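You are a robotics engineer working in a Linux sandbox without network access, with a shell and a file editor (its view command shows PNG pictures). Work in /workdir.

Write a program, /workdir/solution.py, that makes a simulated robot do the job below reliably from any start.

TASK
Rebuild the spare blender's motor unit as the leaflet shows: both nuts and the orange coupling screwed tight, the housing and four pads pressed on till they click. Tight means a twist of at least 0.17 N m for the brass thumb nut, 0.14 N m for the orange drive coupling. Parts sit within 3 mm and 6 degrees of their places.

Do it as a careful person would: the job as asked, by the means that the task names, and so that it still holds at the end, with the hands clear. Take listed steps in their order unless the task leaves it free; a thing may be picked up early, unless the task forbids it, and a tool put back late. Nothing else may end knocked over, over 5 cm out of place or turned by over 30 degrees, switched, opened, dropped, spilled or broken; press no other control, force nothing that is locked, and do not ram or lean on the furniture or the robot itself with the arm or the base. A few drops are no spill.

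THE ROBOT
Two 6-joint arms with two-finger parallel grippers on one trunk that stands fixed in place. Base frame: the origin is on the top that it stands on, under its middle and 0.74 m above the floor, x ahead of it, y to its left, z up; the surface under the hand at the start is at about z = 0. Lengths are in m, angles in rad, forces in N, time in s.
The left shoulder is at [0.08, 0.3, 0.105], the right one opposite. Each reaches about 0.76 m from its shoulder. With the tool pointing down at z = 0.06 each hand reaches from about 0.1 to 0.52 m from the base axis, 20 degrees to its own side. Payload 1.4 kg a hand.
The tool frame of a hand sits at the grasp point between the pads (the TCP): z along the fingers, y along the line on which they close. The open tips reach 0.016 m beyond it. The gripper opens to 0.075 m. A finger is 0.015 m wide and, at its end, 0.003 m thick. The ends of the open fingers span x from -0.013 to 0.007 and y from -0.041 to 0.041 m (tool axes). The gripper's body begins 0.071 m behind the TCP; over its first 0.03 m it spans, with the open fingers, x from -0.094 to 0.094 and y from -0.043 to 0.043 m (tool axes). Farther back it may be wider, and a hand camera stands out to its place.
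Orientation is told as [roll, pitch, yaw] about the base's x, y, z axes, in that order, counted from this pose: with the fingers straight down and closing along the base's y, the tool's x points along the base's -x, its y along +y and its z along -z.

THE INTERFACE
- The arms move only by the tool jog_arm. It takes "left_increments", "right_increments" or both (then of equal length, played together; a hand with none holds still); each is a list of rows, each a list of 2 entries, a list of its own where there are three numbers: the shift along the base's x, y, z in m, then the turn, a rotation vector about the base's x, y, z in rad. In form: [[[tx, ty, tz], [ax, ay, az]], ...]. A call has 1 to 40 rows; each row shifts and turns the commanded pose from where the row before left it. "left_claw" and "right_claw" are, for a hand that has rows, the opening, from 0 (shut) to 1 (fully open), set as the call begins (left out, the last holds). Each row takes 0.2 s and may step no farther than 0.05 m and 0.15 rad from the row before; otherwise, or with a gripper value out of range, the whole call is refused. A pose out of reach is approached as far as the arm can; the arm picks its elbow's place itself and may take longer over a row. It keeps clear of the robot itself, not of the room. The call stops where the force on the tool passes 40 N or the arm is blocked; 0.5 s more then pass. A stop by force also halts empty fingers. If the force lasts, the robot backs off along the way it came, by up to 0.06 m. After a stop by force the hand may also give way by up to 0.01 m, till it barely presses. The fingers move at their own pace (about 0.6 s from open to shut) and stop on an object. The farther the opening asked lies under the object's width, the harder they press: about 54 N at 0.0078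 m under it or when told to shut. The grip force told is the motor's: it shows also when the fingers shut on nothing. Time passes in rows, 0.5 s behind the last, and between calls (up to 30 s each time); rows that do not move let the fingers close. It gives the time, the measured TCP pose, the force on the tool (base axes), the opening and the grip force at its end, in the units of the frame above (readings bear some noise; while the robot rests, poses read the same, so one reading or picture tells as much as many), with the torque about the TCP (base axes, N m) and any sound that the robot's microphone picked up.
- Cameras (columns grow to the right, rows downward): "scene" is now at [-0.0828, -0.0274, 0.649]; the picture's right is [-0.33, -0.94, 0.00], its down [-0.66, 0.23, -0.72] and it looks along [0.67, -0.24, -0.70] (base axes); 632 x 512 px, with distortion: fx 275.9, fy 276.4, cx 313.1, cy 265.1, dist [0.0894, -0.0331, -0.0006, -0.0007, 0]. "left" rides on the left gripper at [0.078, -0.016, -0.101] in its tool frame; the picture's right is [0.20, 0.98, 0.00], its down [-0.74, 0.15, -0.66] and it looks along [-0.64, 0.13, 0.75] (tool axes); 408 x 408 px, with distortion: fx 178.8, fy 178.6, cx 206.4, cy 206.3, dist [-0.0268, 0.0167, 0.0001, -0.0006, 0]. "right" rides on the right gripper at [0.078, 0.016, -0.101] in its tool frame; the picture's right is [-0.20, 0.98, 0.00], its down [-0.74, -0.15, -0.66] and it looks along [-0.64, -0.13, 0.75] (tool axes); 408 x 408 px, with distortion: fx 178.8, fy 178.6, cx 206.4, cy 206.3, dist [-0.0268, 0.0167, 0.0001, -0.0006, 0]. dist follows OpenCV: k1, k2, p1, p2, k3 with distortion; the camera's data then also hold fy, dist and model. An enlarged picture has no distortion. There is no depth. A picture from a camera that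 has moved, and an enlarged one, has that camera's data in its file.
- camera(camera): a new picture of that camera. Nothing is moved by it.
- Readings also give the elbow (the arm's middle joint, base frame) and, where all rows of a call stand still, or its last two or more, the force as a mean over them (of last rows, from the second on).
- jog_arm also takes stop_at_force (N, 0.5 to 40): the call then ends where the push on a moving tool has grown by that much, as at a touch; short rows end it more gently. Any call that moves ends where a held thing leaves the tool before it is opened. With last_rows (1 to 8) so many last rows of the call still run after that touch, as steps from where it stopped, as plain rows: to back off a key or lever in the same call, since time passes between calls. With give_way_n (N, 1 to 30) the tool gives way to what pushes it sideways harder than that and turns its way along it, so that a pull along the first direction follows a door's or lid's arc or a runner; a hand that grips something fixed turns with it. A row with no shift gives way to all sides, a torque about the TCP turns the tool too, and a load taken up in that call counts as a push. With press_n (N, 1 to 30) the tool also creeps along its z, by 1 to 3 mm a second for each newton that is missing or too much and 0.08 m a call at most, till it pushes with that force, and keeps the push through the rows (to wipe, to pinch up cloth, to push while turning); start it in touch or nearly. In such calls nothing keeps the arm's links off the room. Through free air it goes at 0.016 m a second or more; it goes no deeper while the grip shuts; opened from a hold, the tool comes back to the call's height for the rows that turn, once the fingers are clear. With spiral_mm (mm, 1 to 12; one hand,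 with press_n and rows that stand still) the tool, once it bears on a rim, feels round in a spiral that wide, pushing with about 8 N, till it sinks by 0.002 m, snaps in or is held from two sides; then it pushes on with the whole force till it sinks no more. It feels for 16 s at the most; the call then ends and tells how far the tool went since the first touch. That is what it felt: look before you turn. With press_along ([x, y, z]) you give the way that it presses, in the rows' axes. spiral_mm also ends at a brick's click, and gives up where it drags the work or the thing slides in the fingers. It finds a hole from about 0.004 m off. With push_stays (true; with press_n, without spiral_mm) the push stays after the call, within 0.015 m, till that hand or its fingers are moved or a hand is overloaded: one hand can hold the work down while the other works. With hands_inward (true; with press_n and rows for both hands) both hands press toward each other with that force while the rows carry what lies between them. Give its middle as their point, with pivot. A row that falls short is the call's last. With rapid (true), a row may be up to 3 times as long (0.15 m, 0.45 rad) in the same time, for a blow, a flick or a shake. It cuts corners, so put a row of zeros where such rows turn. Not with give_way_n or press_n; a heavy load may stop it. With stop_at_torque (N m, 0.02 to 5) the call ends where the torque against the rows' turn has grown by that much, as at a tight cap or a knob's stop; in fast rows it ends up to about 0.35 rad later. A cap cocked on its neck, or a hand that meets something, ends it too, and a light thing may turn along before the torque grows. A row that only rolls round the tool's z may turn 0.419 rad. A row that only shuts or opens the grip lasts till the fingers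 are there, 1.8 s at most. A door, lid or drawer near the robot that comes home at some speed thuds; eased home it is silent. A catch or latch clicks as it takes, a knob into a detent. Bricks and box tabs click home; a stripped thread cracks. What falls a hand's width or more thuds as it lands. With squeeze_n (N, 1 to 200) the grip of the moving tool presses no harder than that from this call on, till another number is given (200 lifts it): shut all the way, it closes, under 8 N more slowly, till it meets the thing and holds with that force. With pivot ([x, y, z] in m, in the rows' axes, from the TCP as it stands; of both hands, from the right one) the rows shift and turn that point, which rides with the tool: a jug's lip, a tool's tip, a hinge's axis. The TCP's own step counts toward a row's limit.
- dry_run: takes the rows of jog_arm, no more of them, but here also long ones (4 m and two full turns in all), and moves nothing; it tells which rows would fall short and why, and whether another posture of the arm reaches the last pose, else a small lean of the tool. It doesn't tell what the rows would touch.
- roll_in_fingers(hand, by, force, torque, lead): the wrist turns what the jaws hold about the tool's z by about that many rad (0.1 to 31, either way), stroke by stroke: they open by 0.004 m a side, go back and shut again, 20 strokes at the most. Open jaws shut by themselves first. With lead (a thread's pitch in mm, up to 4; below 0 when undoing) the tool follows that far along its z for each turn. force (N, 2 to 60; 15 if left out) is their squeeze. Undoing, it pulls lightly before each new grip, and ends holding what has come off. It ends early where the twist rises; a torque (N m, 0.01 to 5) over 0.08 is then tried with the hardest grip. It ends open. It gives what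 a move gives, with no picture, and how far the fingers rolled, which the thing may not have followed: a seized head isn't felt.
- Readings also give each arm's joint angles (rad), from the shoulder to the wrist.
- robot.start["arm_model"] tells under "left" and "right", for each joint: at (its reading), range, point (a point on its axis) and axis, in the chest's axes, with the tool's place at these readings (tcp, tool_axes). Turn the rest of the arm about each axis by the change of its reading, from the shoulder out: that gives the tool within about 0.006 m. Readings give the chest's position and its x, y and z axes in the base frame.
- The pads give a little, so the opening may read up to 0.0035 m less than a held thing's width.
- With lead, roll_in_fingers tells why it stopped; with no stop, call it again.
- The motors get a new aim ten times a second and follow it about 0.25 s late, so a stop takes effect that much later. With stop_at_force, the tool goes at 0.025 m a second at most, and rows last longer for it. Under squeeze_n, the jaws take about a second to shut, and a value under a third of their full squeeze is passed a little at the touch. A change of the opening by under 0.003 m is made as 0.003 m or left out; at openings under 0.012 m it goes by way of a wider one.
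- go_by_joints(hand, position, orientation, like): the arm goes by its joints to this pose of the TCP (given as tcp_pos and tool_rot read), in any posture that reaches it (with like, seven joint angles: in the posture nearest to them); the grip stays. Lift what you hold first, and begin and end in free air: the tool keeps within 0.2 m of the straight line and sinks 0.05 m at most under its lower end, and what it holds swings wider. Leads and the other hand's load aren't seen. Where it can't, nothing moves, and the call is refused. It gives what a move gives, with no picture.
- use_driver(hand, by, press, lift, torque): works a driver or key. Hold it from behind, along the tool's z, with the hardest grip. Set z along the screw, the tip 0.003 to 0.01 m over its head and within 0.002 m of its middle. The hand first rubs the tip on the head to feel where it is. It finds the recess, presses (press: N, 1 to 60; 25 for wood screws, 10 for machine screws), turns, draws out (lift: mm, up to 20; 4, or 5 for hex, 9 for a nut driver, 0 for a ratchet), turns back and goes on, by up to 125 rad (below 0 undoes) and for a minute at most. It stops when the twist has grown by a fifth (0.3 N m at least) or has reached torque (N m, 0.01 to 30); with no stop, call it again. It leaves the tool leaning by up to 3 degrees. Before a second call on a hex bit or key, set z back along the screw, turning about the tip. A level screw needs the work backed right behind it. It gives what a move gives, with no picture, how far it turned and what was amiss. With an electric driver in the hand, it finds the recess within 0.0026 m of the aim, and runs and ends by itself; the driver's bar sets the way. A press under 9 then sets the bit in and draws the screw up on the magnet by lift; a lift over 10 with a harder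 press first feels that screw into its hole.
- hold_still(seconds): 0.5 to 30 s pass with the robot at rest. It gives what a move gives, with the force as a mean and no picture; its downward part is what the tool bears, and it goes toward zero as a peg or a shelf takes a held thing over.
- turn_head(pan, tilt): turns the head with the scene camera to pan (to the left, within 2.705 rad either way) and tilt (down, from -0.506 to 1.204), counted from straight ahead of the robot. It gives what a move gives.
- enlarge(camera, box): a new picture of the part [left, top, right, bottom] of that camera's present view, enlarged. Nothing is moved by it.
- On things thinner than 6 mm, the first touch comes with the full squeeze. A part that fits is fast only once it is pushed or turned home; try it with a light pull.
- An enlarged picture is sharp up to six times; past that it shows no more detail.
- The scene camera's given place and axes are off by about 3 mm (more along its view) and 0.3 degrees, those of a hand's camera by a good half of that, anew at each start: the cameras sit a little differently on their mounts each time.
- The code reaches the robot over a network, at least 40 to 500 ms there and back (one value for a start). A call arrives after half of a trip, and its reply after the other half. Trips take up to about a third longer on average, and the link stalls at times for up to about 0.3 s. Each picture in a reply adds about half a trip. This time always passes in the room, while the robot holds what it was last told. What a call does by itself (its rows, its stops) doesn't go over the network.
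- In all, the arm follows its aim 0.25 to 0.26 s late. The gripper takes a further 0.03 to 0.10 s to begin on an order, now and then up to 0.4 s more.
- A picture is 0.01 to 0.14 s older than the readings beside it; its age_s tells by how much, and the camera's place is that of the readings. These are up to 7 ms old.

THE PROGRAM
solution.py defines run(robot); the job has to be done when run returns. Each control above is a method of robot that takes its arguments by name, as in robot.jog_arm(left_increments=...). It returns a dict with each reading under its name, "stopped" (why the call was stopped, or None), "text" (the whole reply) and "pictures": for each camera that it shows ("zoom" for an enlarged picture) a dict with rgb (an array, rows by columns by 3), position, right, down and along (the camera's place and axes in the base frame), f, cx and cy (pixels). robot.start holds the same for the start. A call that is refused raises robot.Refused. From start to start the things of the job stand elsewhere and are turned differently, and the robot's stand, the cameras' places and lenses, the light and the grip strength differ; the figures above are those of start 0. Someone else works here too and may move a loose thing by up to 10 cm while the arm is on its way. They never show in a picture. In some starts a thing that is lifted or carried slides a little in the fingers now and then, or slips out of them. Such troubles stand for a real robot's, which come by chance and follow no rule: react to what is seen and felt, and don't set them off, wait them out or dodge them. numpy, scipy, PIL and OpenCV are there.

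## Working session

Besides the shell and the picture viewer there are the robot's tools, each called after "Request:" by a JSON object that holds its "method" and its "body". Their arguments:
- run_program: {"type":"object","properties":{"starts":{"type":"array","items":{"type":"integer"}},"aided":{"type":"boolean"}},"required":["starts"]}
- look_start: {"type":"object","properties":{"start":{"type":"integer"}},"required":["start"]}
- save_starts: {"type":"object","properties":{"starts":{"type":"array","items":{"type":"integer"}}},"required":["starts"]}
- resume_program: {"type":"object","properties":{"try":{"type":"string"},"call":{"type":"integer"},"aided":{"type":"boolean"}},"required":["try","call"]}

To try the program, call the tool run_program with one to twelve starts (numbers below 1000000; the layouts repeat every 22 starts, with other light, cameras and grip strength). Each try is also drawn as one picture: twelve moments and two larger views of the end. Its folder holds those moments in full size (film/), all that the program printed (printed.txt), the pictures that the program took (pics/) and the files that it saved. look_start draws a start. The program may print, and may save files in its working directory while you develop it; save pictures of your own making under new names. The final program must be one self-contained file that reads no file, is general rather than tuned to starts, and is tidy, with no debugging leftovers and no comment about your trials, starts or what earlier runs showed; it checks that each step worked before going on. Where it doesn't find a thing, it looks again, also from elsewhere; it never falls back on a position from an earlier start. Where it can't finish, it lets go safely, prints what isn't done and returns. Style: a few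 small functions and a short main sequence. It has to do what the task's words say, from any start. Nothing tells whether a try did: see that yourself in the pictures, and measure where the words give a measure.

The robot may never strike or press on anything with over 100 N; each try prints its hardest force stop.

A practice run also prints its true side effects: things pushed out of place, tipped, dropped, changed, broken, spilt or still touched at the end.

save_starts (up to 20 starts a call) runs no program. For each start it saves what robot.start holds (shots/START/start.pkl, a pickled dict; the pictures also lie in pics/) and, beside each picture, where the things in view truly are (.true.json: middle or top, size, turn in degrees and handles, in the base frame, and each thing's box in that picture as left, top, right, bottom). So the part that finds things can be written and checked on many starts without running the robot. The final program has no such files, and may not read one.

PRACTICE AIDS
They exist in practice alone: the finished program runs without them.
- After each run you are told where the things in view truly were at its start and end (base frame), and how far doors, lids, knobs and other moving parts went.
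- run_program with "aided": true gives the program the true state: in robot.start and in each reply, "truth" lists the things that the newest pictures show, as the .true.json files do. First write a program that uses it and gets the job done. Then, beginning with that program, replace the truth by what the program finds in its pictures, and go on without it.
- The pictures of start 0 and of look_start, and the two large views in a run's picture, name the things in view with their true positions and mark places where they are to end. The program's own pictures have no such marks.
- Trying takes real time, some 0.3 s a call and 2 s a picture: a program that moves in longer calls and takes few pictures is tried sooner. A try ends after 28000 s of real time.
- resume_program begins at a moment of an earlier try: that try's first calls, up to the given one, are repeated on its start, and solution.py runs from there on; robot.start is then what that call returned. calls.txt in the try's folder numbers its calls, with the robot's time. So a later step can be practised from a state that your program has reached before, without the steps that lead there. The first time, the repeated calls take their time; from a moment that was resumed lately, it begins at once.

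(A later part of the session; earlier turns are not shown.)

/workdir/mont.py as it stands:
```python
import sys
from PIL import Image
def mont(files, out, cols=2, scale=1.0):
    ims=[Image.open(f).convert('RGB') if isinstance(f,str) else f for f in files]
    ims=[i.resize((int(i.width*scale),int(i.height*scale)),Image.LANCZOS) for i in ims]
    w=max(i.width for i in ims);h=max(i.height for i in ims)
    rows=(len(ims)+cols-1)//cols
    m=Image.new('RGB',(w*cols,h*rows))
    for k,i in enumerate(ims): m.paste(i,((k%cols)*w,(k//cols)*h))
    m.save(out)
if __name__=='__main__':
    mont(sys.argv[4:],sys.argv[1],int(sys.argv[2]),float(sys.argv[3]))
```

View /tmp/a.png

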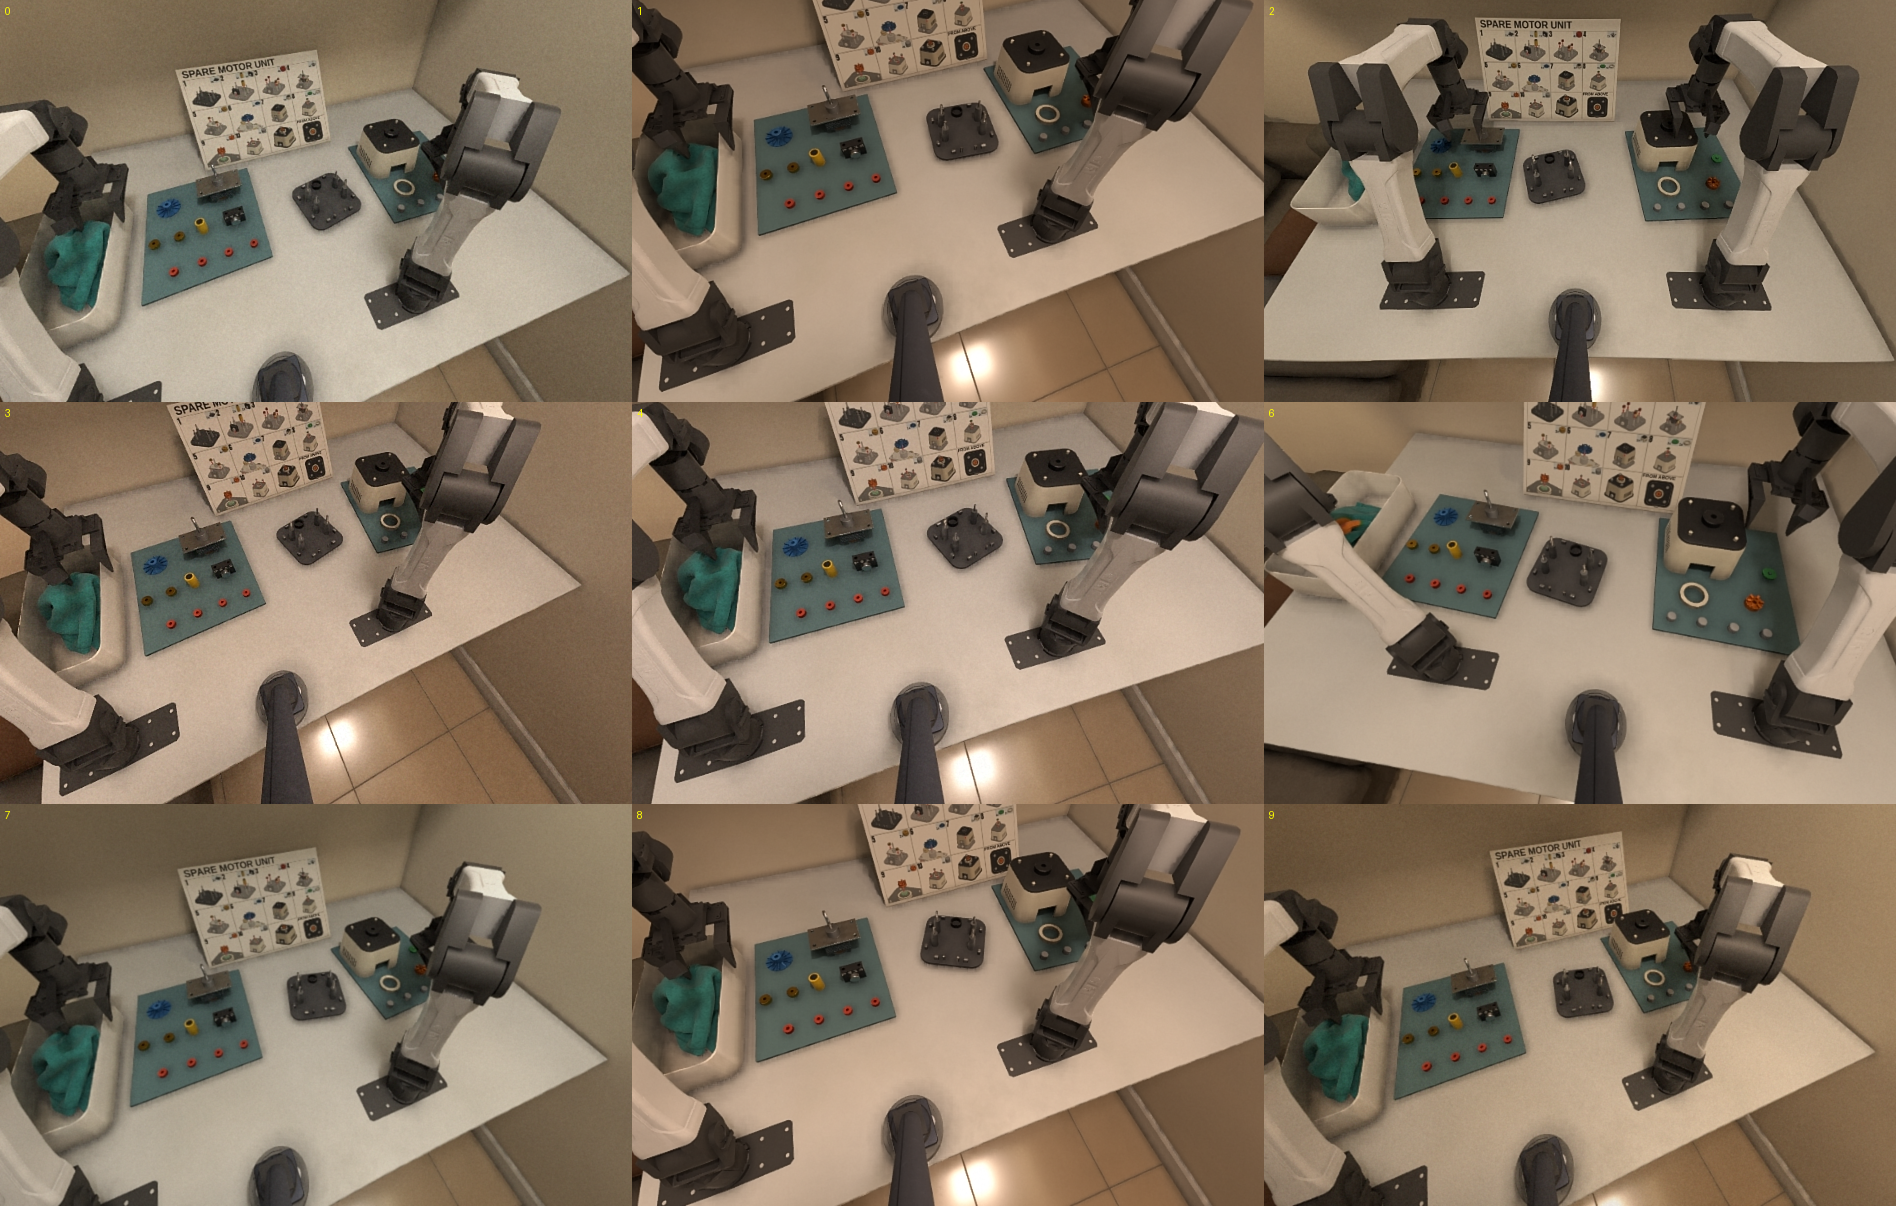

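View /tmp/b.png

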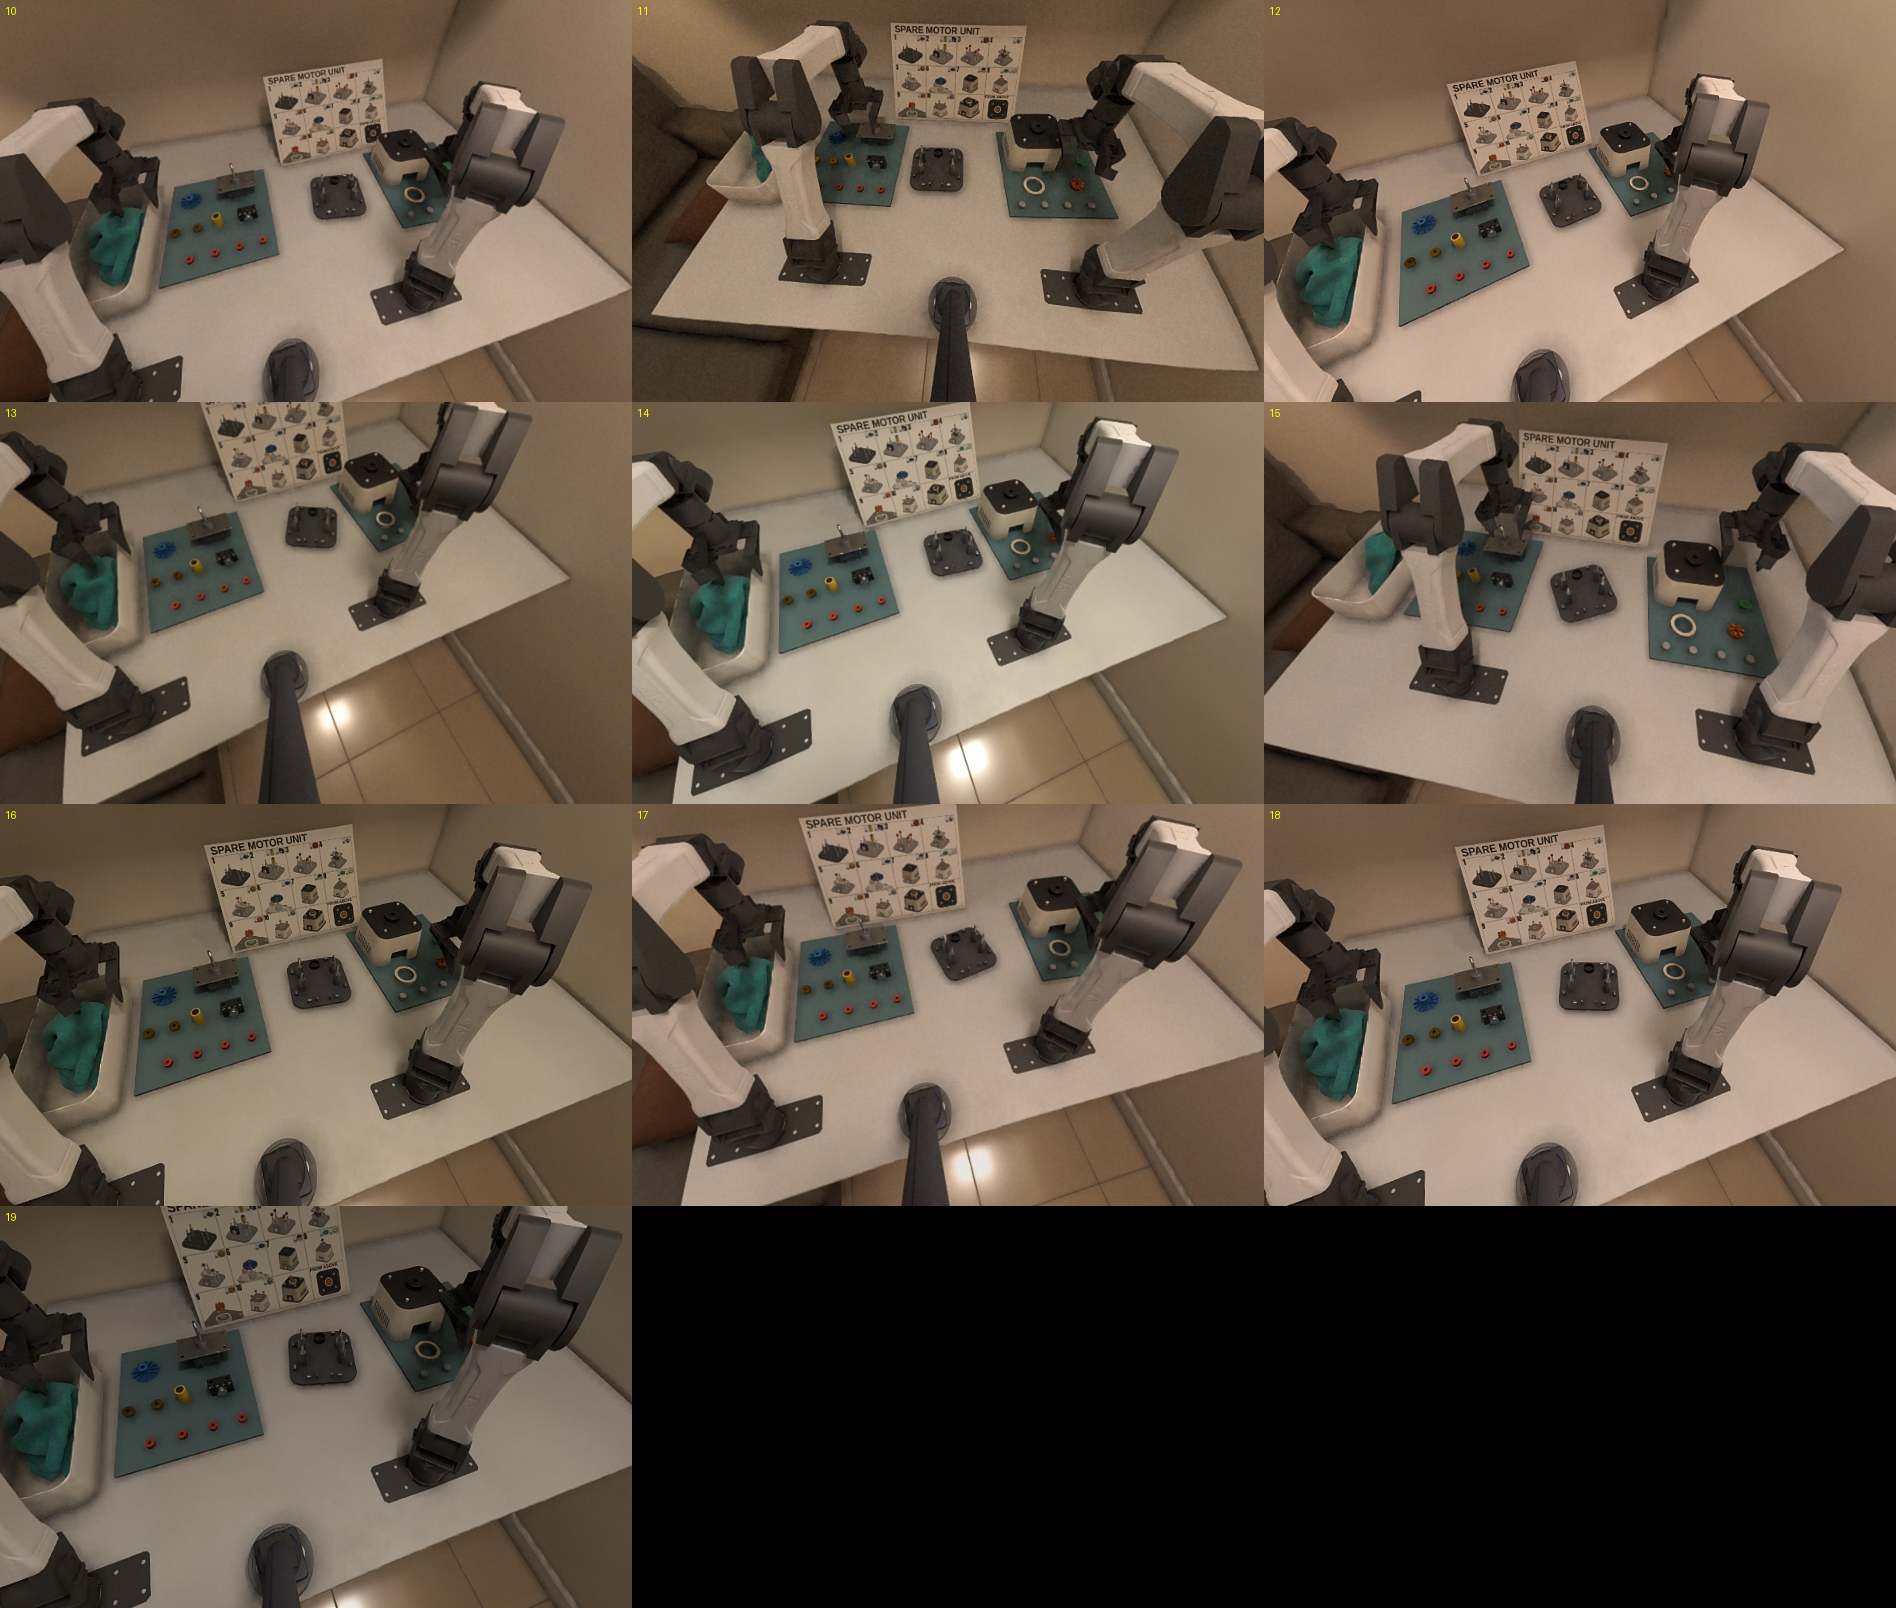

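```bash
cd /workdir; cat > solution.py <<'EOF'
import numpy as np, pickle, time, os, sys
def run(robot):
    print(os.getcwd(), sys.path, os.path.exists('/workdir/mont.py'), os.cpu_count(), [m for m in dir(robot) if not m.startswith('_')])
    log=[]
    def J(rows,**k):
        t=time.time()
        r=robot.jog_arm(right_increments=[[list(a),list(b)] for a,b in rows],**k)
        log.append(r)
        print(np.round(np.sum([a for a,b in rows],0)*1000,1), 't',r['time_s'],np.round(np.array(r['right_tcp_pos'])*1000,1),r['right_tool_rot'],r['right_ft_force'],r['stopped'],list(r['pictures']),round(time.time()-t,2))
        return r
    Z=(0,0,0)
    r=J([((0,0,0.02),Z)]*2)
    print(r['text'])
    J([((0.0,0.04,0.0),Z)]*7)
    J([((0.03,0.0,0.0),Z)]*4)
    J([(Z,Z)]*3)
    for ax in range(3):
        for sg,n in ((1,5),(-1,8),(1,3)):
            for i in range(n):
                d=np.zeros(3); d[ax]=sg*0.001
                J([(d,Z)])
    t=time.time(); r=robot.camera(camera='right'); print(r['text'],time.time()-t)
    t=time.time(); r=robot.enlarge(camera='right',box=[100,100,300,300]); print(r['text'],time.time()-t)
    t=time.time(); r=robot.hold_still(seconds=1); print(r['text'],time.time()-t)
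    t=time.time(); r=robot.dry_run(right_increments=[[[0,0,0.1],[0,0,0]]]); print(r['text'],time.time()-t)
    t=time.time(); r=robot.turn_head(pan=0,tilt=1.0); print(r['text'],list(r['pictures']),time.time()-t)
EOF
```

```text
(no output)
```

Request:
{"method": "run_program", "body": {"starts": [0]}}

```text
start 0: the program ran to its end; ended at 47 s after 57 calls; force stops 0; side effects: child shirt is still touched; picture: runs/003_start0/film.png
truly, at the start (base frame, m): blender chassis middle [0.353, -0.216, 0.044], turned -78.0 degrees; speed switch block middle [0.366, 0.033, 0.029], turned -88.0 degrees; yellow capacitor middle [0.368, 0.113, 0.029], turned -88.0 degrees; red rubber mount middle [0.281, 0.18, 0.013], turned -88.0 degrees; red rubber mount middle [0.283, 0.12, 0.013], turned -88.0 degrees; red rubber mount middle [0.285, 0.06, 0.013], turned -88.0 degrees; red rubber mount middle [0.287, 0.0, 0.013], turned -88.0 degrees; blender motor middle [0.47, 0.056, 0.072], turned -88.0 degrees; blue cooling fan middle [0.471, 0.196, 0.018], turned -88.0 degrees; cream seat ring middle [0.312, -0.442, 0.014], turned -92.0 degrees; green washer middle [0.393, -0.604, 0.018], turned -92.0 degrees; brass thumb nut middle [0.365, 0.223, 0.015], turned -88.0 degrees; brass thumb nut middle [0.367, 0.168, 0.015], turned -88.0 degrees; cream housing middle [0.442, -0.455, 0.067], turned -92.0 degrees; grey jug pad middle [0.253, -0.395, 0.016], turned -92.0 degrees; grey jug pad middle [0.252, -0.455, 0.016], turned -92.0 degrees
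truly, at the end (base frame, m): blender chassis middle [0.353, -0.216, 0.044], turned -78.0 degrees; speed switch block middle [0.366, 0.033, 0.029], turned -88.0 degrees; yellow capacitor middle [0.368, 0.113, 0.029], turned -88.0 degrees; red rubber mount middle [0.281, 0.18, 0.013], turned -88.0 degrees; red rubber mount middle [0.283, 0.12, 0.013], turned -88.0 degrees; red rubber mount middle [0.285, 0.06, 0.013], turned -88.0 degrees; red rubber mount middle [0.287, 0.0, 0.013], turned -88.0 degrees; blender motor middle [0.47, 0.056, 0.072], turned -88.0 degrees; blue cooling fan middle [0.471, 0.196, 0.018], turned -88.0 degrees; cream seat ring middle [0.312, -0.442, 0.014], turned -92.0 degrees; green washer middle [0.393, -0.604, 0.018], turned -92.0 degrees; brass thumb nut middle [0.365, 0.223, 0.015], turned -88.0 degrees; brass thumb nut middle [0.367, 0.168, 0.015], turned -88.0 degrees; cream housing middle [0.442, -0.455, 0.067], turned -92.0 degrees; grey jug pad middle [0.253, -0.395, 0.016], turned -92.0 degrees; grey jug pad middle [0.252, -0.455, 0.016], turned -92.0 degrees
3 [ 343.2 -228.4  157.1] [0.0, 0.01, -0.005] [1.9, 0.7, 2.1] None [] 7.34
[ 0.  0. -1.] t 40.1 [ 343.5 -228.   156.1] [0.0, 0.01, -0.003] [2.6, 0.5, 2.2] None [] 6.56
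[ 0.  0. -1.] t 40.9 [ 343.6 -228.3  155.1] [-0.002, 0.012, -0.005] [3.6, 0.9, 2.3] None [] 6.37
[0. 0. 1.] t 41.7 [ 343.5 -228.   155.1] [-0.002, 0.012, -0.003] [2.4, 0.8, 0.8] None [] 6.17
[0. 0. 1.] t 42.5 [ 343.4 -228.3  155.2] [-0.002, 0.012, -0.005] [0.1, 0.4, -0.9] None [] 6.2
[0. 0. 1.] t 43.2 [ 343.3 -228.1  155.3] [-0.002, 0.012, -0.003] [-0.8, 0.7, -1.6] None [] 6.39
taken 1.848606824874878
2.02 times; it has an f, cx and cy of its own 2.2723073959350586
time_s: 45.1
left_tcp_pos: [0.396, 0.2953, 0.1128]
left_tool_rot: [-0.007, 0.021, 0.002]
left_ft_force: [-0.6, 1.0, 0.3]
left_mean force: [0.08, -0.15, -0.07]
left_moment: [-0.01, 0.05, 0.02]
left_grip_width: 0.0749
left_finger_force: 0.0
left_joint angles: [0.009, 0.442, 0.0, 1.337, 1.384, 1.564, 0.01]
left_elbow: [0.1931, 0.2988, 0.3439]
right_tcp_pos: [0.3433, -0.2281, 0.1553]
right_tool_rot: [-0.002, 0.012, -0.003]
right_ft_force: [-0.3, 0.4, -1.1]
right_mean force: [-0.46, 0.26, -0.9]
right_moment: [0.1, 0.02, 0.01]
right_grip_width: 0.0749
right_finger_force: 0.0
right_joint angles: [0.215, 0.262, 0.0, 1.412, 1.482, 1.569, 0.218]
right_elbow: [0.1461, -0.2812, 0.36]
chest position: [0.0001, -0.0002, 0.1048]
chest axes: [[1.0, 0.0, 0.0], [0.0, 1.0, 0.0], [0.0, 0.0, 1.0]]
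head pan, tilt: [-0.34, 0.773] 12.888832092285156
right hand would fall short: row 1 (row 1: joint 4 at its end (1 is at the shoulder); short by 0.089 m and 0.0 rad; no clear posture reaches the last pose from here; it does with the tool turned by [0.367, -0.367, 0.0] rad about the base axes) 1.5976495742797852
time_s: 46.5
left_tcp_pos: [0.396, 0.2953, 0.1128]
left_tool_rot: [-0.007, 0.021, 0.002]
left_ft_force: [0.3, 0.4, -0.3]
left_moment: [0.0, -0.01, -0.01]
left_grip_width: 0.0749
left_finger_force: 0.0
left_joint angles: [0.009, 0.442, 0.0, 1.337, 1.384, 1.564, 0.01]
left_elbow: [0.1931, 0.2988, 0.3439]
right_tcp_pos: [0.3434, -0.2281, 0.1553]
right_tool_rot: [-0.002, 0.012, -0.003]
right_ft_force: [0.1, -0.3, -0.1]
right_moment: [0.02, -0.05, 0.0]
right_grip_width: 0.0749
right_finger_force: 0.1
right_joint angles: [0.215, 0.262, 0.0, 1.412, 1.482, 1.569, 0.218]
right_elbow: [0.1461, -0.2812, 0.36]
chest position: [0.0001, -0.0002, 0.1048]
chest axes: [[1.0, 0.0, 0.0], [0.0, 1.0, 0.0], [0.0, 0.0, 1.0]]
head pan, tilt: [0.002, 1.0] [] 10.251936912536621
```

```bash
cd /workdir; cat runs/002*/printed.txt; ls runs/002*/pics | wc -l; head -5 runs/002*/calls.txt
```

```text
0cat: 'runs/002*/printed.txt': No such file or directory
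ls: cannot access 'runs/002*/pics': No such file or directory
head: cannot open 'runs/002*/calls.txt' for reading: No such file or directory
```

```bash
cd /workdir; ls runs; grep -v '^left_\|^chest\|^right_' runs/003*/printed.txt; ls runs/003*/pics | wc -l; head -5 runs/003*/calls.txt
```

```text
001_start0
003_start0
[ 0.  0. 40.] t 1.0 [ 223.1 -508.9  155.7] [-0.009, 0.005, -0.005] [-2.4, 2.0, -3.0] None [] 8.76
time_s: 1.0
right joints allow a turn about the tool's z of: [2.967, -1.222]
head pan, tilt: [-0.34, 0.773]
[  0. 280.   0.] t 3.0 [ 220.  -230.2  156.7] [0.002, 0.014, -0.002] [-3.5, -2.8, -4.6] None [] 17.95
[120.   0.   0.] t 4.4 [ 341.9 -227.   157.9] [0.003, 0.0, -0.007] [-6.1, -0.6, -3.0] None [] 12.47
[0 0 0] t 5.5 [ 342.2 -227.   157.9] [0.003, -0.002, -0.007] [-5.2, -0.3, -2.6] None [] 10.31
[1. 0. 0.] t 6.3 [ 343.7 -226.9  158. ] [0.002, 0.002, -0.007] [-4.0, 0.6, -1.7] None [] 7.78
[1. 0. 0.] t 7.1 [ 344.6 -226.9  157.9] [0.002, 0.002, -0.007] [-6.2, -0.2, -3.3] None [] 6.85
[1. 0. 0.] t 7.9 [ 345.3 -226.5  158.3] [0.002, 0.0, -0.007] [-2.1, 1.1, -0.5] None [] 6.85
[1. 0. 0.] t 8.7 [ 345.5 -226.7  157.7] [0.001, 0.001, -0.006] [-3.9, 0.0, -2.5] None [] 7.17
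[1. 0. 0.] t 9.5 [ 346.6 -226.4  158.1] [0.001, 0.001, -0.006] [-3.9, 0.7, -2.5] None [] 6.79
[-1.  0.  0.] t 10.2 [ 346.6 -226.4  158.2] [0.001, 0.001, -0.006] [-2.4, 0.0, -2.4] None [] 6.96
[-1.  0.  0.] t 11.0 [ 346.6 -226.4  158.2] [0.001, 0.001, -0.006] [-1.8, 0.5, -0.3] None [] 7.1
[-1.  0.  0.] t 11.8 [ 346.6 -226.5  158.2] [0.001, 0.001, -0.006] [1.3, 1.0, 0.6] None [] 7.75
[-1.  0.  0.] t 12.6 [ 346.5 -226.4  158.2] [0.001, 0.001, -0.006] [3.1, 0.3, 1.3] None [] 7.0
[-1.  0.  0.] t 13.4 [ 345.  -226.9  156.2] [0.0, 0.009, -0.005] [3.6, 0.5, 2.3] None [] 6.99
[-1.  0.  0.] t 14.2 [ 344.6 -226.9  156. ] [0.0, 0.011, -0.005] [3.2, 0.3, 2.1] None [] 6.9
[-1.  0.  0.] t 15.0 [ 343.4 -227.   155.7] [0.0, 0.012, -0.005] [3.4, 1.2, 2.6] None [] 6.95
[-1.  0.  0.] t 15.8 [ 343.1 -227.   156. ] [0.0, 0.012, -0.005] [3.9, 0.8, 1.4] None [] 6.89
[1. 0. 0.] t 16.6 [ 343.2 -227.2  156. ] [0.0, 0.012, -0.005] [1.9, -0.5, 1.8] None [] 6.96
[1. 0. 0.] t 17.3 [ 343.1 -227.1  156. ] [0.0, 0.012, -0.005] [0.0, -0.3, -0.9] None [] 7.74
[1. 0. 0.] t 18.1 [ 343.2 -227.8  155.9] [0.0, 0.014, -0.007] [-4.3, -0.3, -3.2] None [] 6.89
[0. 1. 0.] t 18.9 [ 343. -227.  156.] [0.0, 0.012, -0.005] [-0.8, -0.5, -0.8] None [] 6.68
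[0. 1. 0.] t 19.7 [ 343.1 -226.6  155.9] [0.0, 0.012, -0.003] [0.5, 0.7, 0.3] None [] 6.47
[0. 1. 0.] t 20.5 [ 343.  -226.4  155.9] [0.0, 0.012, -0.002] [-1.1, 0.1, -1.7] None [] 6.46
[0. 1. 0.] t 21.2 [ 343.  -226.2  156. ] [0.0, 0.012, -0.002] [-0.3, -0.7, -1.3] None [] 6.48
[0. 1. 0.] t 22.0 [ 342.5 -225.4  156.3] [0.0, 0.012, -0.002] [-1.6, -1.2, -1.8] None [] 6.47
[ 0. -1.  0.] t 22.8 [ 342.6 -225.4  156.3] [0.0, 0.012, -0.002] [-2.3, -1.4, -2.2] None [] 7.12
[ 0. -1.  0.] t 23.6 [ 343.  -226.4  156.5] [0.0, 0.012, -0.003] [1.0, -0.7, 0.2] None [] 6.6
[ 0. -1.  0.] t 24.4 [ 343.2 -226.8  156.5] [0.0, 0.011, -0.005] [2.2, -0.2, 0.4] None [] 6.44
[ 0. -1.  0.] t 25.2 [ 343.3 -226.9  156.4] [0.0, 0.011, -0.005] [-0.1, 0.1, -0.7] None [] 6.44
[ 0. -1.  0.] t 26.0 [ 343.5 -227.3  156.4] [0.0, 0.011, -0.005] [0.9, 0.9, -0.8] None [] 6.56
[ 0. -1.  0.] t 26.8 [ 343.5 -227.2  156.4] [0.0, 0.011, -0.005] [0.6, 0.0, -0.9] None [] 6.31
[ 0. -1.  0.] t 27.5 [ 343.6 -228.1  156.3] [0.0, 0.011, -0.005] [1.3, 0.7, -0.3] None [] 6.21
[ 0. -1.  0.] t 28.3 [ 343.8 -228.8  156.2] [0.0, 0.011, -0.007] [0.2, 1.2, 0.0] None [] 6.88
[0. 1. 0.] t 29.1 [ 343.8 -228.8  156.2] [0.0, 0.011, -0.007] [1.6, 1.2, 0.1] None [] 6.21
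[0. 1. 0.] t 29.9 [ 343.7 -228.6  156.2] [0.0, 0.012, -0.005] [-0.4, 0.5, -0.9] None [] 6.33
[0. 1. 0.] t 30.7 [ 343.5 -228.3  156.5] [0.0, 0.012, -0.005] [-0.8, -0.9, -1.2] None [] 6.28
[0. 0. 1.] t 31.5 [ 343.5 -228.3  156.5] [0.0, 0.012, -0.005] [-0.3, -0.1, -1.1] None [] 6.38
[0. 0. 1.] t 32.2 [ 343.1 -228.2  156.7] [-0.002, 0.012, -0.003] [-1.6, -0.3, -2.4] None [] 6.57
[0. 0. 1.] t 33.0 [ 342.9 -228.   157.6] [-0.002, 0.012, -0.003] [-2.1, 0.1, -1.8] None [] 6.45
[0. 0. 1.] t 33.8 [ 343.  -227.7  158.6] [0.0, 0.012, -0.003] [-3.2, -0.6, -1.6] None [] 6.92
[0. 0. 1.] t 34.6 [ 343.1 -227.8  159.7] [0.0, 0.011, -0.003] [-2.8, -0.5, -2.3] None [] 6.39
[ 0.  0. -1.] t 35.4 [ 343.2 -227.7  159.7] [0.0, 0.011, -0.003] [-2.0, -1.0, -2.0] None [] 6.24
[ 0.  0. -1.] t 36.2 [ 343.4 -227.7  159.6] [0.0, 0.008, -0.003] [-1.0, 0.4, -0.5] None [] 6.41
[ 0.  0. -1.] t 37.0 [ 343.5 -228.1  159.6] [0.0, 0.008, -0.003] [1.2, 0.8, 1.0] None [] 6.39
[ 0.  0. -1.] t 37.7 [ 343.7 -227.9  159.6] [0.0, 0.008, -0.003] [2.3, 0.4, 1.9] None [] 6.44
[ 0.  0. -1.] t 38.5 [ 343.3 -227.4  158.5] [0.0, 0.008, -0.002] [5.5, 1.5, 2.9] None [] 6.44
[ 0.  0. -1.] t 39.3 [ 343.2 -228.4  157.1] [0.0, 0.01, -0.005] [1.9, 0.7, 2.1] None [] 7.34
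[ 0.  0. -1.] t 40.1 [ 343.5 -228.   156.1] [0.0, 0.01, -0.003] [2.6, 0.5, 2.2] None [] 6.56
[ 0.  0. -1.] t 40.9 [ 343.6 -228.3  155.1] [-0.002, 0.012, -0.005] [3.6, 0.9, 2.3] None [] 6.37
[0. 0. 1.] t 41.7 [ 343.5 -228.   155.1] [-0.002, 0.012, -0.003] [2.4, 0.8, 0.8] None [] 6.17
[0. 0. 1.] t 42.5 [ 343.4 -228.3  155.2] [-0.002, 0.012, -0.005] [0.1, 0.4, -0.9] None [] 6.2
[0. 0. 1.] t 43.2 [ 343.3 -228.1  155.3] [-0.002, 0.012, -0.003] [-0.8, 0.7, -1.6] None [] 6.39
taken 1.848606824874878
2.02 times; it has an f, cx and cy of its own 2.2723073959350586
time_s: 45.1
head pan, tilt: [-0.34, 0.773] 12.888832092285156
right hand would fall short: row 1 (row 1: joint 4 at its end (1 is at the shoulder); short by 0.089 m and 0.0 rad; no clear posture reaches the last pose from here; it does with the tool turned by [0.367, -0.367, 0.0] rad about the base axes) 1.5976495742797852
time_s: 46.5
head pan, tilt: [0.002, 1.0] [] 10.251936912536621
10
1 1.0 s jog_arm
2 3.0 s jog_arm
3 4.4 s jog_arm
4 5.5 s jog_arm
5 6.3 s jog_arm
```

```bash
cd /workdir; cat > solution.py <<'EOF'
import numpy as np, pickle, time, os, sys
def run(robot):
    print('begin',time.strftime('%X'), robot.start['left_tcp_pos'], robot.start['right_tcp_pos'])
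    Z=[0,0,0]
    def T(name,**k):
        t=time.time(); r=getattr(robot,name)(**k); print(name,r.get('time_s'),round(time.time()-t,2),r['stopped'],r.get('left_tcp_pos')); return r
    T('hold_still',seconds=0.5)
    T('jog_arm',left_increments=[[[0,0,0.02],Z]]*2)
    p=np.array(robot.start['left_tcp_pos'])
    d=(np.array([0.25,0.15,0])-p)/6; d[2]=0
    T('jog_arm',left_increments=[[list(d),Z]]*6)
    T('hold_still',seconds=1)
    T('hold_still',seconds=2)
    T('hold_still',seconds=2)
    T('jog_arm',left_increments=[[[0.001,0,0],Z]]*2)
    T('jog_arm',left_increments=[[[0.001,0,0],Z]]*10)
    T('camera',camera='left')
    T('camera',camera='scene')
    T('enlarge',camera='left',box=[100,100,300,300])
    print('end',time.strftime('%X'))
EOF
```

```text
(no output)
```

Request:
{"method": "run_program", "body": {"starts": [0,2,6,7]}}

```text
start 0: the program ran to its end; ended at 15 s after 11 calls; force stops 0; side effects: none; picture: runs/004_start0/film.png
truly, at the start (base frame, m): blender chassis middle [0.353, -0.216, 0.044], turned -78.0 degrees; speed switch block middle [0.366, 0.033, 0.029], turned -88.0 degrees; yellow capacitor middle [0.368, 0.113, 0.029], turned -88.0 degrees; red rubber mount middle [0.281, 0.18, 0.013], turned -88.0 degrees; red rubber mount middle [0.283, 0.12, 0.013], turned -88.0 degrees; red rubber mount middle [0.285, 0.06, 0.013], turned -88.0 degrees; red rubber mount middle [0.287, 0.0, 0.013], turned -88.0 degrees; blender motor middle [0.47, 0.056, 0.072], turned -88.0 degrees; blue cooling fan middle [0.471, 0.196, 0.018], turned -88.0 degrees; cream seat ring middle [0.312, -0.442, 0.014], turned -92.0 degrees; green washer middle [0.393, -0.604, 0.018], turned -92.0 degrees; brass thumb nut middle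 [0.365, 0.223, 0.015], turned -88.0 degrees; brass thumb nut middle [0.367, 0.168, 0.015], turned -88.0 degrees; cream housing middle [0.442, -0.455, 0.067], turned -92.0 degrees; grey jug pad middle [0.253, -0.395, 0.016], turned -92.0 degrees; grey jug pad middle [0.252, -0.455, 0.016], turned -92.0 degrees
truly, at the end (base frame, m): blender chassis middle [0.353, -0.216, 0.044], turned -78.0 degrees; speed switch block middle [0.366, 0.033, 0.029], turned -88.0 degrees; yellow capacitor middle [0.368, 0.113, 0.029], turned -88.0 degrees; red rubber mount middle [0.281, 0.18, 0.013], turned -88.0 degrees; red rubber mount middle [0.283, 0.12, 0.013], turned -88.0 degrees; red rubber mount middle [0.285, 0.06, 0.013], turned -88.0 degrees; red rubber mount middle [0.287, 0.0, 0.013], turned -88.0 degrees; blender motor middle [0.47, 0.056, 0.072], turned -88.0 degrees; blue cooling fan middle [0.471, 0.196, 0.018], turned -88.0 degrees; cream seat ring middle [0.312, -0.442, 0.014], turned -92.0 degrees; green washer middle [0.393, -0.604, 0.018], turned -92.0 degrees; brass thumb nut middle [0.365, 0.223, 0.015], turned -88.0 degrees; brass thumb nut middle [0.367, 0.168, 0.015], turned -88.0 degrees; cream housing middle [0.442, -0.455, 0.067], turned -92.0 degrees; grey jug pad middle [0.253, -0.395, 0.016], turned -92.0 degrees; grey jug pad middle [0.252, -0.455, 0.016], turned -92.0 degrees
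begin 10:29:46 [0.3961, 0.2954, 0.1128] [0.2236, -0.5099, 0.1178]
hold_still 1.1 9.38 None [0.3961, 0.2952, 0.1128]
jog_arm 2.1 7.96 None [0.3945, 0.2956, 0.1492]
jog_arm 3.9 5.96 None [0.251, 0.1508, 0.1531]
hold_still 5.5 1.52 None [0.2505, 0.1509, 0.1523]
hold_still 8.1 3.13 None [0.2504, 0.1508, 0.1523]
hold_still 10.7 2.45 None [0.2503, 0.1508, 0.1522]
jog_arm 11.7 1.63 None [0.2506, 0.1512, 0.1522]
jog_arm 14.2 2.7 None [0.2576, 0.1504, 0.1521]
camera None 1.16 None None
camera None 1.49 None None
enlarge None 0.98 None None
end 10:30:25

start 2: the program ran to its end; ended at 17 s after 11 calls; force stops 0; side effects: none; picture: runs/004_start2/film.png
truly, at the start (base frame, m): blender chassis middle [0.348, 0.065, 0.044], turned -75.0 degrees; speed switch block middle [0.345, 0.25, 0.029], turned -90.0 degrees; yellow capacitor middle [0.35, 0.33, 0.029], turned -90.0 degrees; red rubber mount middle [0.265, 0.4, 0.013], turned -90.0 degrees; red rubber mount middle [0.265, 0.34, 0.013], turned -90.0 degrees; red rubber mount middle [0.265, 0.28, 0.013], turned -90.0 degrees; red rubber mount middle [0.265, 0.22, 0.013], turned -90.0 degrees; blender motor middle [0.45, 0.27, 0.072], turned -90.0 degrees; blue cooling fan middle [0.455, 0.41, 0.018], turned -90.0 degrees; cream seat ring middle [0.306, -0.249, 0.014], turned -87.0 degrees; green washer middle [0.4, -0.404, 0.018], turned -87.0 degrees; brass thumb nut middle [0.35, 0.44, 0.015], turned -90.0 degrees; brass thumb nut middle [0.35, 0.385, 0.015], turned -90.0 degrees; cream housing middle [0.437, -0.251, 0.067], turned -87.0 degrees; grey jug pad middle [0.244, -0.208, 0.016], turned -87.0 degrees; grey jug pad middle [0.247, -0.268, 0.016], turned -87.0 degrees
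truly, at the end (base frame, m): blender chassis middle [0.348, 0.065, 0.044], turned -75.0 degrees; speed switch block middle [0.345, 0.25, 0.029], turned -90.0 degrees; yellow capacitor middle [0.35, 0.33, 0.029], turned -90.0 degrees; red rubber mount middle [0.265, 0.4, 0.013], turned -90.0 degrees; red rubber mount middle [0.265, 0.34, 0.013], turned -90.0 degrees; red rubber mount middle [0.265, 0.28, 0.013], turned -90.0 degrees; red rubber mount middle [0.265, 0.22, 0.013], turned -90.0 degrees; blender motor middle [0.45, 0.27, 0.072], turned -90.0 degrees; blue cooling fan middle [0.455, 0.41, 0.018], turned -90.0 degrees; cream seat ring middle [0.306, -0.249, 0.014], turned -87.0 degrees; green washer middle [0.4, -0.404, 0.018], turned -87.0 degrees; brass thumb nut middle [0.35, 0.44, 0.015], turned -90.0 degrees; brass thumb nut middle [0.35, 0.385, 0.015], turned -90.0 degrees; cream housing middle [0.437, -0.251, 0.067], turned -87.0 degrees; grey jug pad middle [0.244, -0.208, 0.016], turned -87.0 degrees; grey jug pad middle [0.247, -0.268, 0.016], turned -87.0 degrees
begin 10:29:12 [0.398, 0.2953, 0.1159] [0.3971, -0.2969, 0.1304]
hold_still 1.2 1.3 None [0.398, 0.295, 0.1159]
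jog_arm 2.3 1.28 None [0.3978, 0.2941, 0.1513]
jog_arm 4.3 1.99 None [0.2482, 0.15, 0.1501]
hold_still 6.0 1.56 None [0.2479, 0.15, 0.15]
hold_still 8.8 3.07 None [0.2478, 0.15, 0.1499]
hold_still 11.5 2.44 None [0.2478, 0.1501, 0.1499]
jog_arm 12.7 1.77 None [0.2479, 0.1507, 0.1496]
jog_arm 15.4 2.66 None [0.2573, 0.1493, 0.1512]
camera None 1.26 None None
camera None 1.84 None None
enlarge None 1.18 None None
end 10:29:32

start 6: the program crashed; ended at 3 s after 3 calls; force stops 0; side effects: none; picture: runs/004_start6/film.png
truly, at the start (base frame, m): blender chassis middle [0.302, 0.103, 0.044], turned -101.0 degrees; speed switch block middle [0.292, 0.289, 0.029], turned -94.0 degrees; yellow capacitor middle [0.302, 0.368, 0.029], turned -94.0 degrees; red rubber mount middle [0.221, 0.444, 0.013], turned -94.0 degrees; red rubber mount middle [0.217, 0.384, 0.013], turned -94.0 degrees; red rubber mount middle [0.214, 0.324, 0.013], turned -94.0 degrees; red rubber mount middle [0.21, 0.264, 0.013], turned -94.0 degrees; blender motor middle [0.398, 0.302, 0.072], turned -94.0 degrees; blue cooling fan middle [0.412, 0.441, 0.018], turned -94.0 degrees; cream seat ring middle [0.28, -0.176, 0.014], turned -92.0 degrees; green washer middle [0.361, -0.339, 0.018], turned -92.0 degrees; brass thumb nut middle [0.309, 0.478, 0.015], turned -94.0 degrees; brass thumb nut middle [0.305, 0.423, 0.015], turned -94.0 degrees; cream housing middle [0.41, -0.19, 0.067], turned -92.0 degrees; grey jug pad middle [0.222, -0.13, 0.016], turned -92.0 degrees; grey jug pad middle [0.22, -0.19, 0.016], turned -92.0 degrees
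truly, at the end (base frame, m): blender chassis middle [0.302, 0.103, 0.044], turned -101.0 degrees; speed switch block middle [0.292, 0.289, 0.029], turned -94.0 degrees; yellow capacitor middle [0.302, 0.368, 0.029], turned -94.0 degrees; red rubber mount middle [0.221, 0.444, 0.013], turned -94.0 degrees; red rubber mount middle [0.217, 0.384, 0.013], turned -94.0 degrees; red rubber mount middle [0.214, 0.324, 0.013], turned -94.0 degrees; red rubber mount middle [0.21, 0.264, 0.013], turned -94.0 degrees; blender motor middle [0.398, 0.302, 0.072], turned -94.0 degrees; blue cooling fan middle [0.412, 0.441, 0.018], turned -94.0 degrees; cream seat ring middle [0.28, -0.176, 0.014], turned -92.0 degrees; green washer middle [0.361, -0.339, 0.018], turned -92.0 degrees; brass thumb nut middle [0.309, 0.478, 0.015], turned -94.0 degrees; brass thumb nut middle [0.305, 0.423, 0.015], turned -94.0 degrees; cream housing middle [0.41, -0.19, 0.067], turned -92.0 degrees; grey jug pad middle [0.222, -0.13, 0.016], turned -92.0 degrees; grey jug pad middle [0.22, -0.19, 0.016], turned -92.0 degrees
begin 10:29:26 [0.1896, 0.626, 0.1188] [0.3982, -0.2961, 0.1293]
hold_still 1.2 1.23 None [0.1899, 0.626, 0.1188]
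jog_arm 2.5 1.46 None [0.189, 0.6246, 0.16]
Traceback (most recent call last):
  File "solution.py", line 11, in run
    T('jog_arm',left_increments=[[list(d),Z]]*6)
    ~^^^^^^^^^^^^^^^^^^^^^^^^^^^^^^^^^^^^^^^^^^^
  File "solution.py", line 6, in T
    t=time.time(); r=getattr(robot,name)(**k); print(name,r.get('time_s'),round(time.time()-t,2),r['stopped'],r.get('left_tcp_pos')); return r
                     ~~~~~~~~~~~~~~~~~~~^^^^^
Refused: row 1 steps farther than a row can; nothing moved

start 7: the program ran to its end; ended at 17 s after 11 calls; force stops 0; side effects: none; picture: runs/004_start7/film.png
truly, at the start (base frame, m): blender chassis middle [0.365, -0.214, 0.044], turned -102.0 degrees; speed switch block middle [0.366, 0.038, 0.029], turned -90.0 degrees; yellow capacitor middle [0.37, 0.118, 0.029], turned -90.0 degrees; red rubber mount middle [0.286, 0.188, 0.013], turned -90.0 degrees; red rubber mount middle [0.285, 0.128, 0.013], turned -90.0 degrees; red rubber mount middle [0.285, 0.068, 0.013], turned -90.0 degrees; red rubber mount middle [0.285, 0.008, 0.013], turned -90.0 degrees; blender motor middle [0.47, 0.058, 0.072], turned -90.0 degrees; blue cooling fan middle [0.476, 0.198, 0.018], turned -90.0 degrees; cream seat ring middle [0.317, -0.433, 0.014], turned -85.0 degrees; green washer middle [0.414, -0.586, 0.018], turned -85.0 degrees; brass thumb nut middle [0.371, 0.228, 0.015], turned -90.0 degrees; brass thumb nut middle [0.37, 0.173, 0.015], turned -90.0 degrees; cream housing middle [0.447, -0.433, 0.067], turned -85.0 degrees; grey jug pad middle [0.253, -0.393, 0.016], turned -85.0 degrees; grey jug pad middle [0.258, -0.453, 0.016], turned -85.0 degrees
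truly, at the end (base frame, m): blender chassis middle [0.365, -0.214, 0.044], turned -102.0 degrees; speed switch block middle [0.366, 0.038, 0.029], turned -90.0 degrees; yellow capacitor middle [0.37, 0.118, 0.029], turned -90.0 degrees; red rubber mount middle [0.286, 0.188, 0.013], turned -90.0 degrees; red rubber mount middle [0.285, 0.128, 0.013], turned -90.0 degrees; red rubber mount middle [0.285, 0.068, 0.013], turned -90.0 degrees; red rubber mount middle [0.285, 0.008, 0.013], turned -90.0 degrees; blender motor middle [0.47, 0.058, 0.072], turned -90.0 degrees; blue cooling fan middle [0.476, 0.198, 0.018], turned -90.0 degrees; cream seat ring middle [0.317, -0.433, 0.014], turned -85.0 degrees; green washer middle [0.414, -0.586, 0.018], turned -85.0 degrees; brass thumb nut middle [0.371, 0.228, 0.015], turned -90.0 degrees; brass thumb nut middle [0.37, 0.173, 0.015], turned -90.0 degrees; cream housing middle [0.447, -0.433, 0.067], turned -85.0 degrees; grey jug pad middle [0.253, -0.393, 0.016], turned -85.0 degrees; grey jug pad middle [0.258, -0.453, 0.016], turned -85.0 degrees
begin 10:29:42 [0.3968, 0.2954, 0.1241] [0.2284, -0.5054, 0.1275]
hold_still 1.2 8.2 None [0.3968, 0.2951, 0.124]
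jog_arm 2.3 8.44 None [0.3952, 0.295, 0.1498]
jog_arm 4.2 6.78 None [0.251, 0.1489, 0.1486]
hold_still 6.0 1.75 None [0.2505, 0.1489, 0.1483]
hold_still 8.7 3.42 None [0.2503, 0.1489, 0.1483]
hold_still 11.4 2.44 None [0.2502, 0.1489, 0.1483]
jog_arm 12.6 1.75 None [0.2508, 0.1498, 0.1482]
jog_arm 15.3 2.62 None [0.2577, 0.1513, 0.1489]
camera None 1.32 None None
camera None 1.61 None None
enlarge None 1.32 None None
end 10:30:21
```

```bash
cd /workdir; ls runs; for d in $(ls -d runs/* | tail -4); do echo $d; cat $d/printed.txt; done
```

```text
001_start0
003_start0
004_start0
004_start2
004_start6
004_start7
runs/004_start0
begin 10:29:46 [0.3961, 0.2954, 0.1128] [0.2236, -0.5099, 0.1178]
hold_still 1.1 9.38 None [0.3961, 0.2952, 0.1128]
jog_arm 2.1 7.96 None [0.3945, 0.2956, 0.1492]
jog_arm 3.9 5.96 None [0.251, 0.1508, 0.1531]
hold_still 5.5 1.52 None [0.2505, 0.1509, 0.1523]
hold_still 8.1 3.13 None [0.2504, 0.1508, 0.1523]
hold_still 10.7 2.45 None [0.2503, 0.1508, 0.1522]
jog_arm 11.7 1.63 None [0.2506, 0.1512, 0.1522]
jog_arm 14.2 2.7 None [0.2576, 0.1504, 0.1521]
camera None 1.16 None None
camera None 1.49 None None
enlarge None 0.98 None None
end 10:30:25
runs/004_start2
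begin 10:29:12 [0.398, 0.2953, 0.1159] [0.3971, -0.2969, 0.1304]
hold_still 1.2 1.3 None [0.398, 0.295, 0.1159]
jog_arm 2.3 1.28 None [0.3978, 0.2941, 0.1513]
jog_arm 4.3 1.99 None [0.2482, 0.15, 0.1501]
hold_still 6.0 1.56 None [0.2479, 0.15, 0.15]
hold_still 8.8 3.07 None [0.2478, 0.15, 0.1499]
hold_still 11.5 2.44 None [0.2478, 0.1501, 0.1499]
jog_arm 12.7 1.77 None [0.2479, 0.1507, 0.1496]
jog_arm 15.4 2.66 None [0.2573, 0.1493, 0.1512]
camera None 1.26 None None
camera None 1.84 None None
enlarge None 1.18 None None
end 10:29:32
runs/004_start6
begin 10:29:26 [0.1896, 0.626, 0.1188] [0.3982, -0.2961, 0.1293]
hold_still 1.2 1.23 None [0.1899, 0.626, 0.1188]
jog_arm 2.5 1.46 None [0.189, 0.6246, 0.16]
Traceback (most recent call last):
  File "solution.py", line 11, in run
    T('jog_arm',left_increments=[[list(d),Z]]*6)
    ~^^^^^^^^^^^^^^^^^^^^^^^^^^^^^^^^^^^^^^^^^^^
  File "solution.py", line 6, in T
    t=time.time(); r=getattr(robot,name)(**k); print(name,r.get('time_s'),round(time.time()-t,2),r['stopped'],r.get('left_tcp_pos')); return r
                     ~~~~~~~~~~~~~~~~~~~^^^^^
Refused: row 1 steps farther than a row can; nothing moved
runs/004_start7
begin 10:29:42 [0.3968, 0.2954, 0.1241] [0.2284, -0.5054, 0.1275]
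hold_still 1.2 8.2 None [0.3968, 0.2951, 0.124]
jog_arm 2.3 8.44 None [0.3952, 0.295, 0.1498]
jog_arm 4.2 6.78 None [0.251, 0.1489, 0.1486]
hold_still 6.0 1.75 None [0.2505, 0.1489, 0.1483]
hold_still 8.7 3.42 None [0.2503, 0.1489, 0.1483]
hold_still 11.4 2.44 None [0.2502, 0.1489, 0.1483]
jog_arm 12.6 1.75 None [0.2508, 0.1498, 0.1482]
jog_arm 15.3 2.62 None [0.2577, 0.1513, 0.1489]
camera None 1.32 None None
camera None 1.61 None None
enlarge None 1.32 None None
end 10:30:21
```

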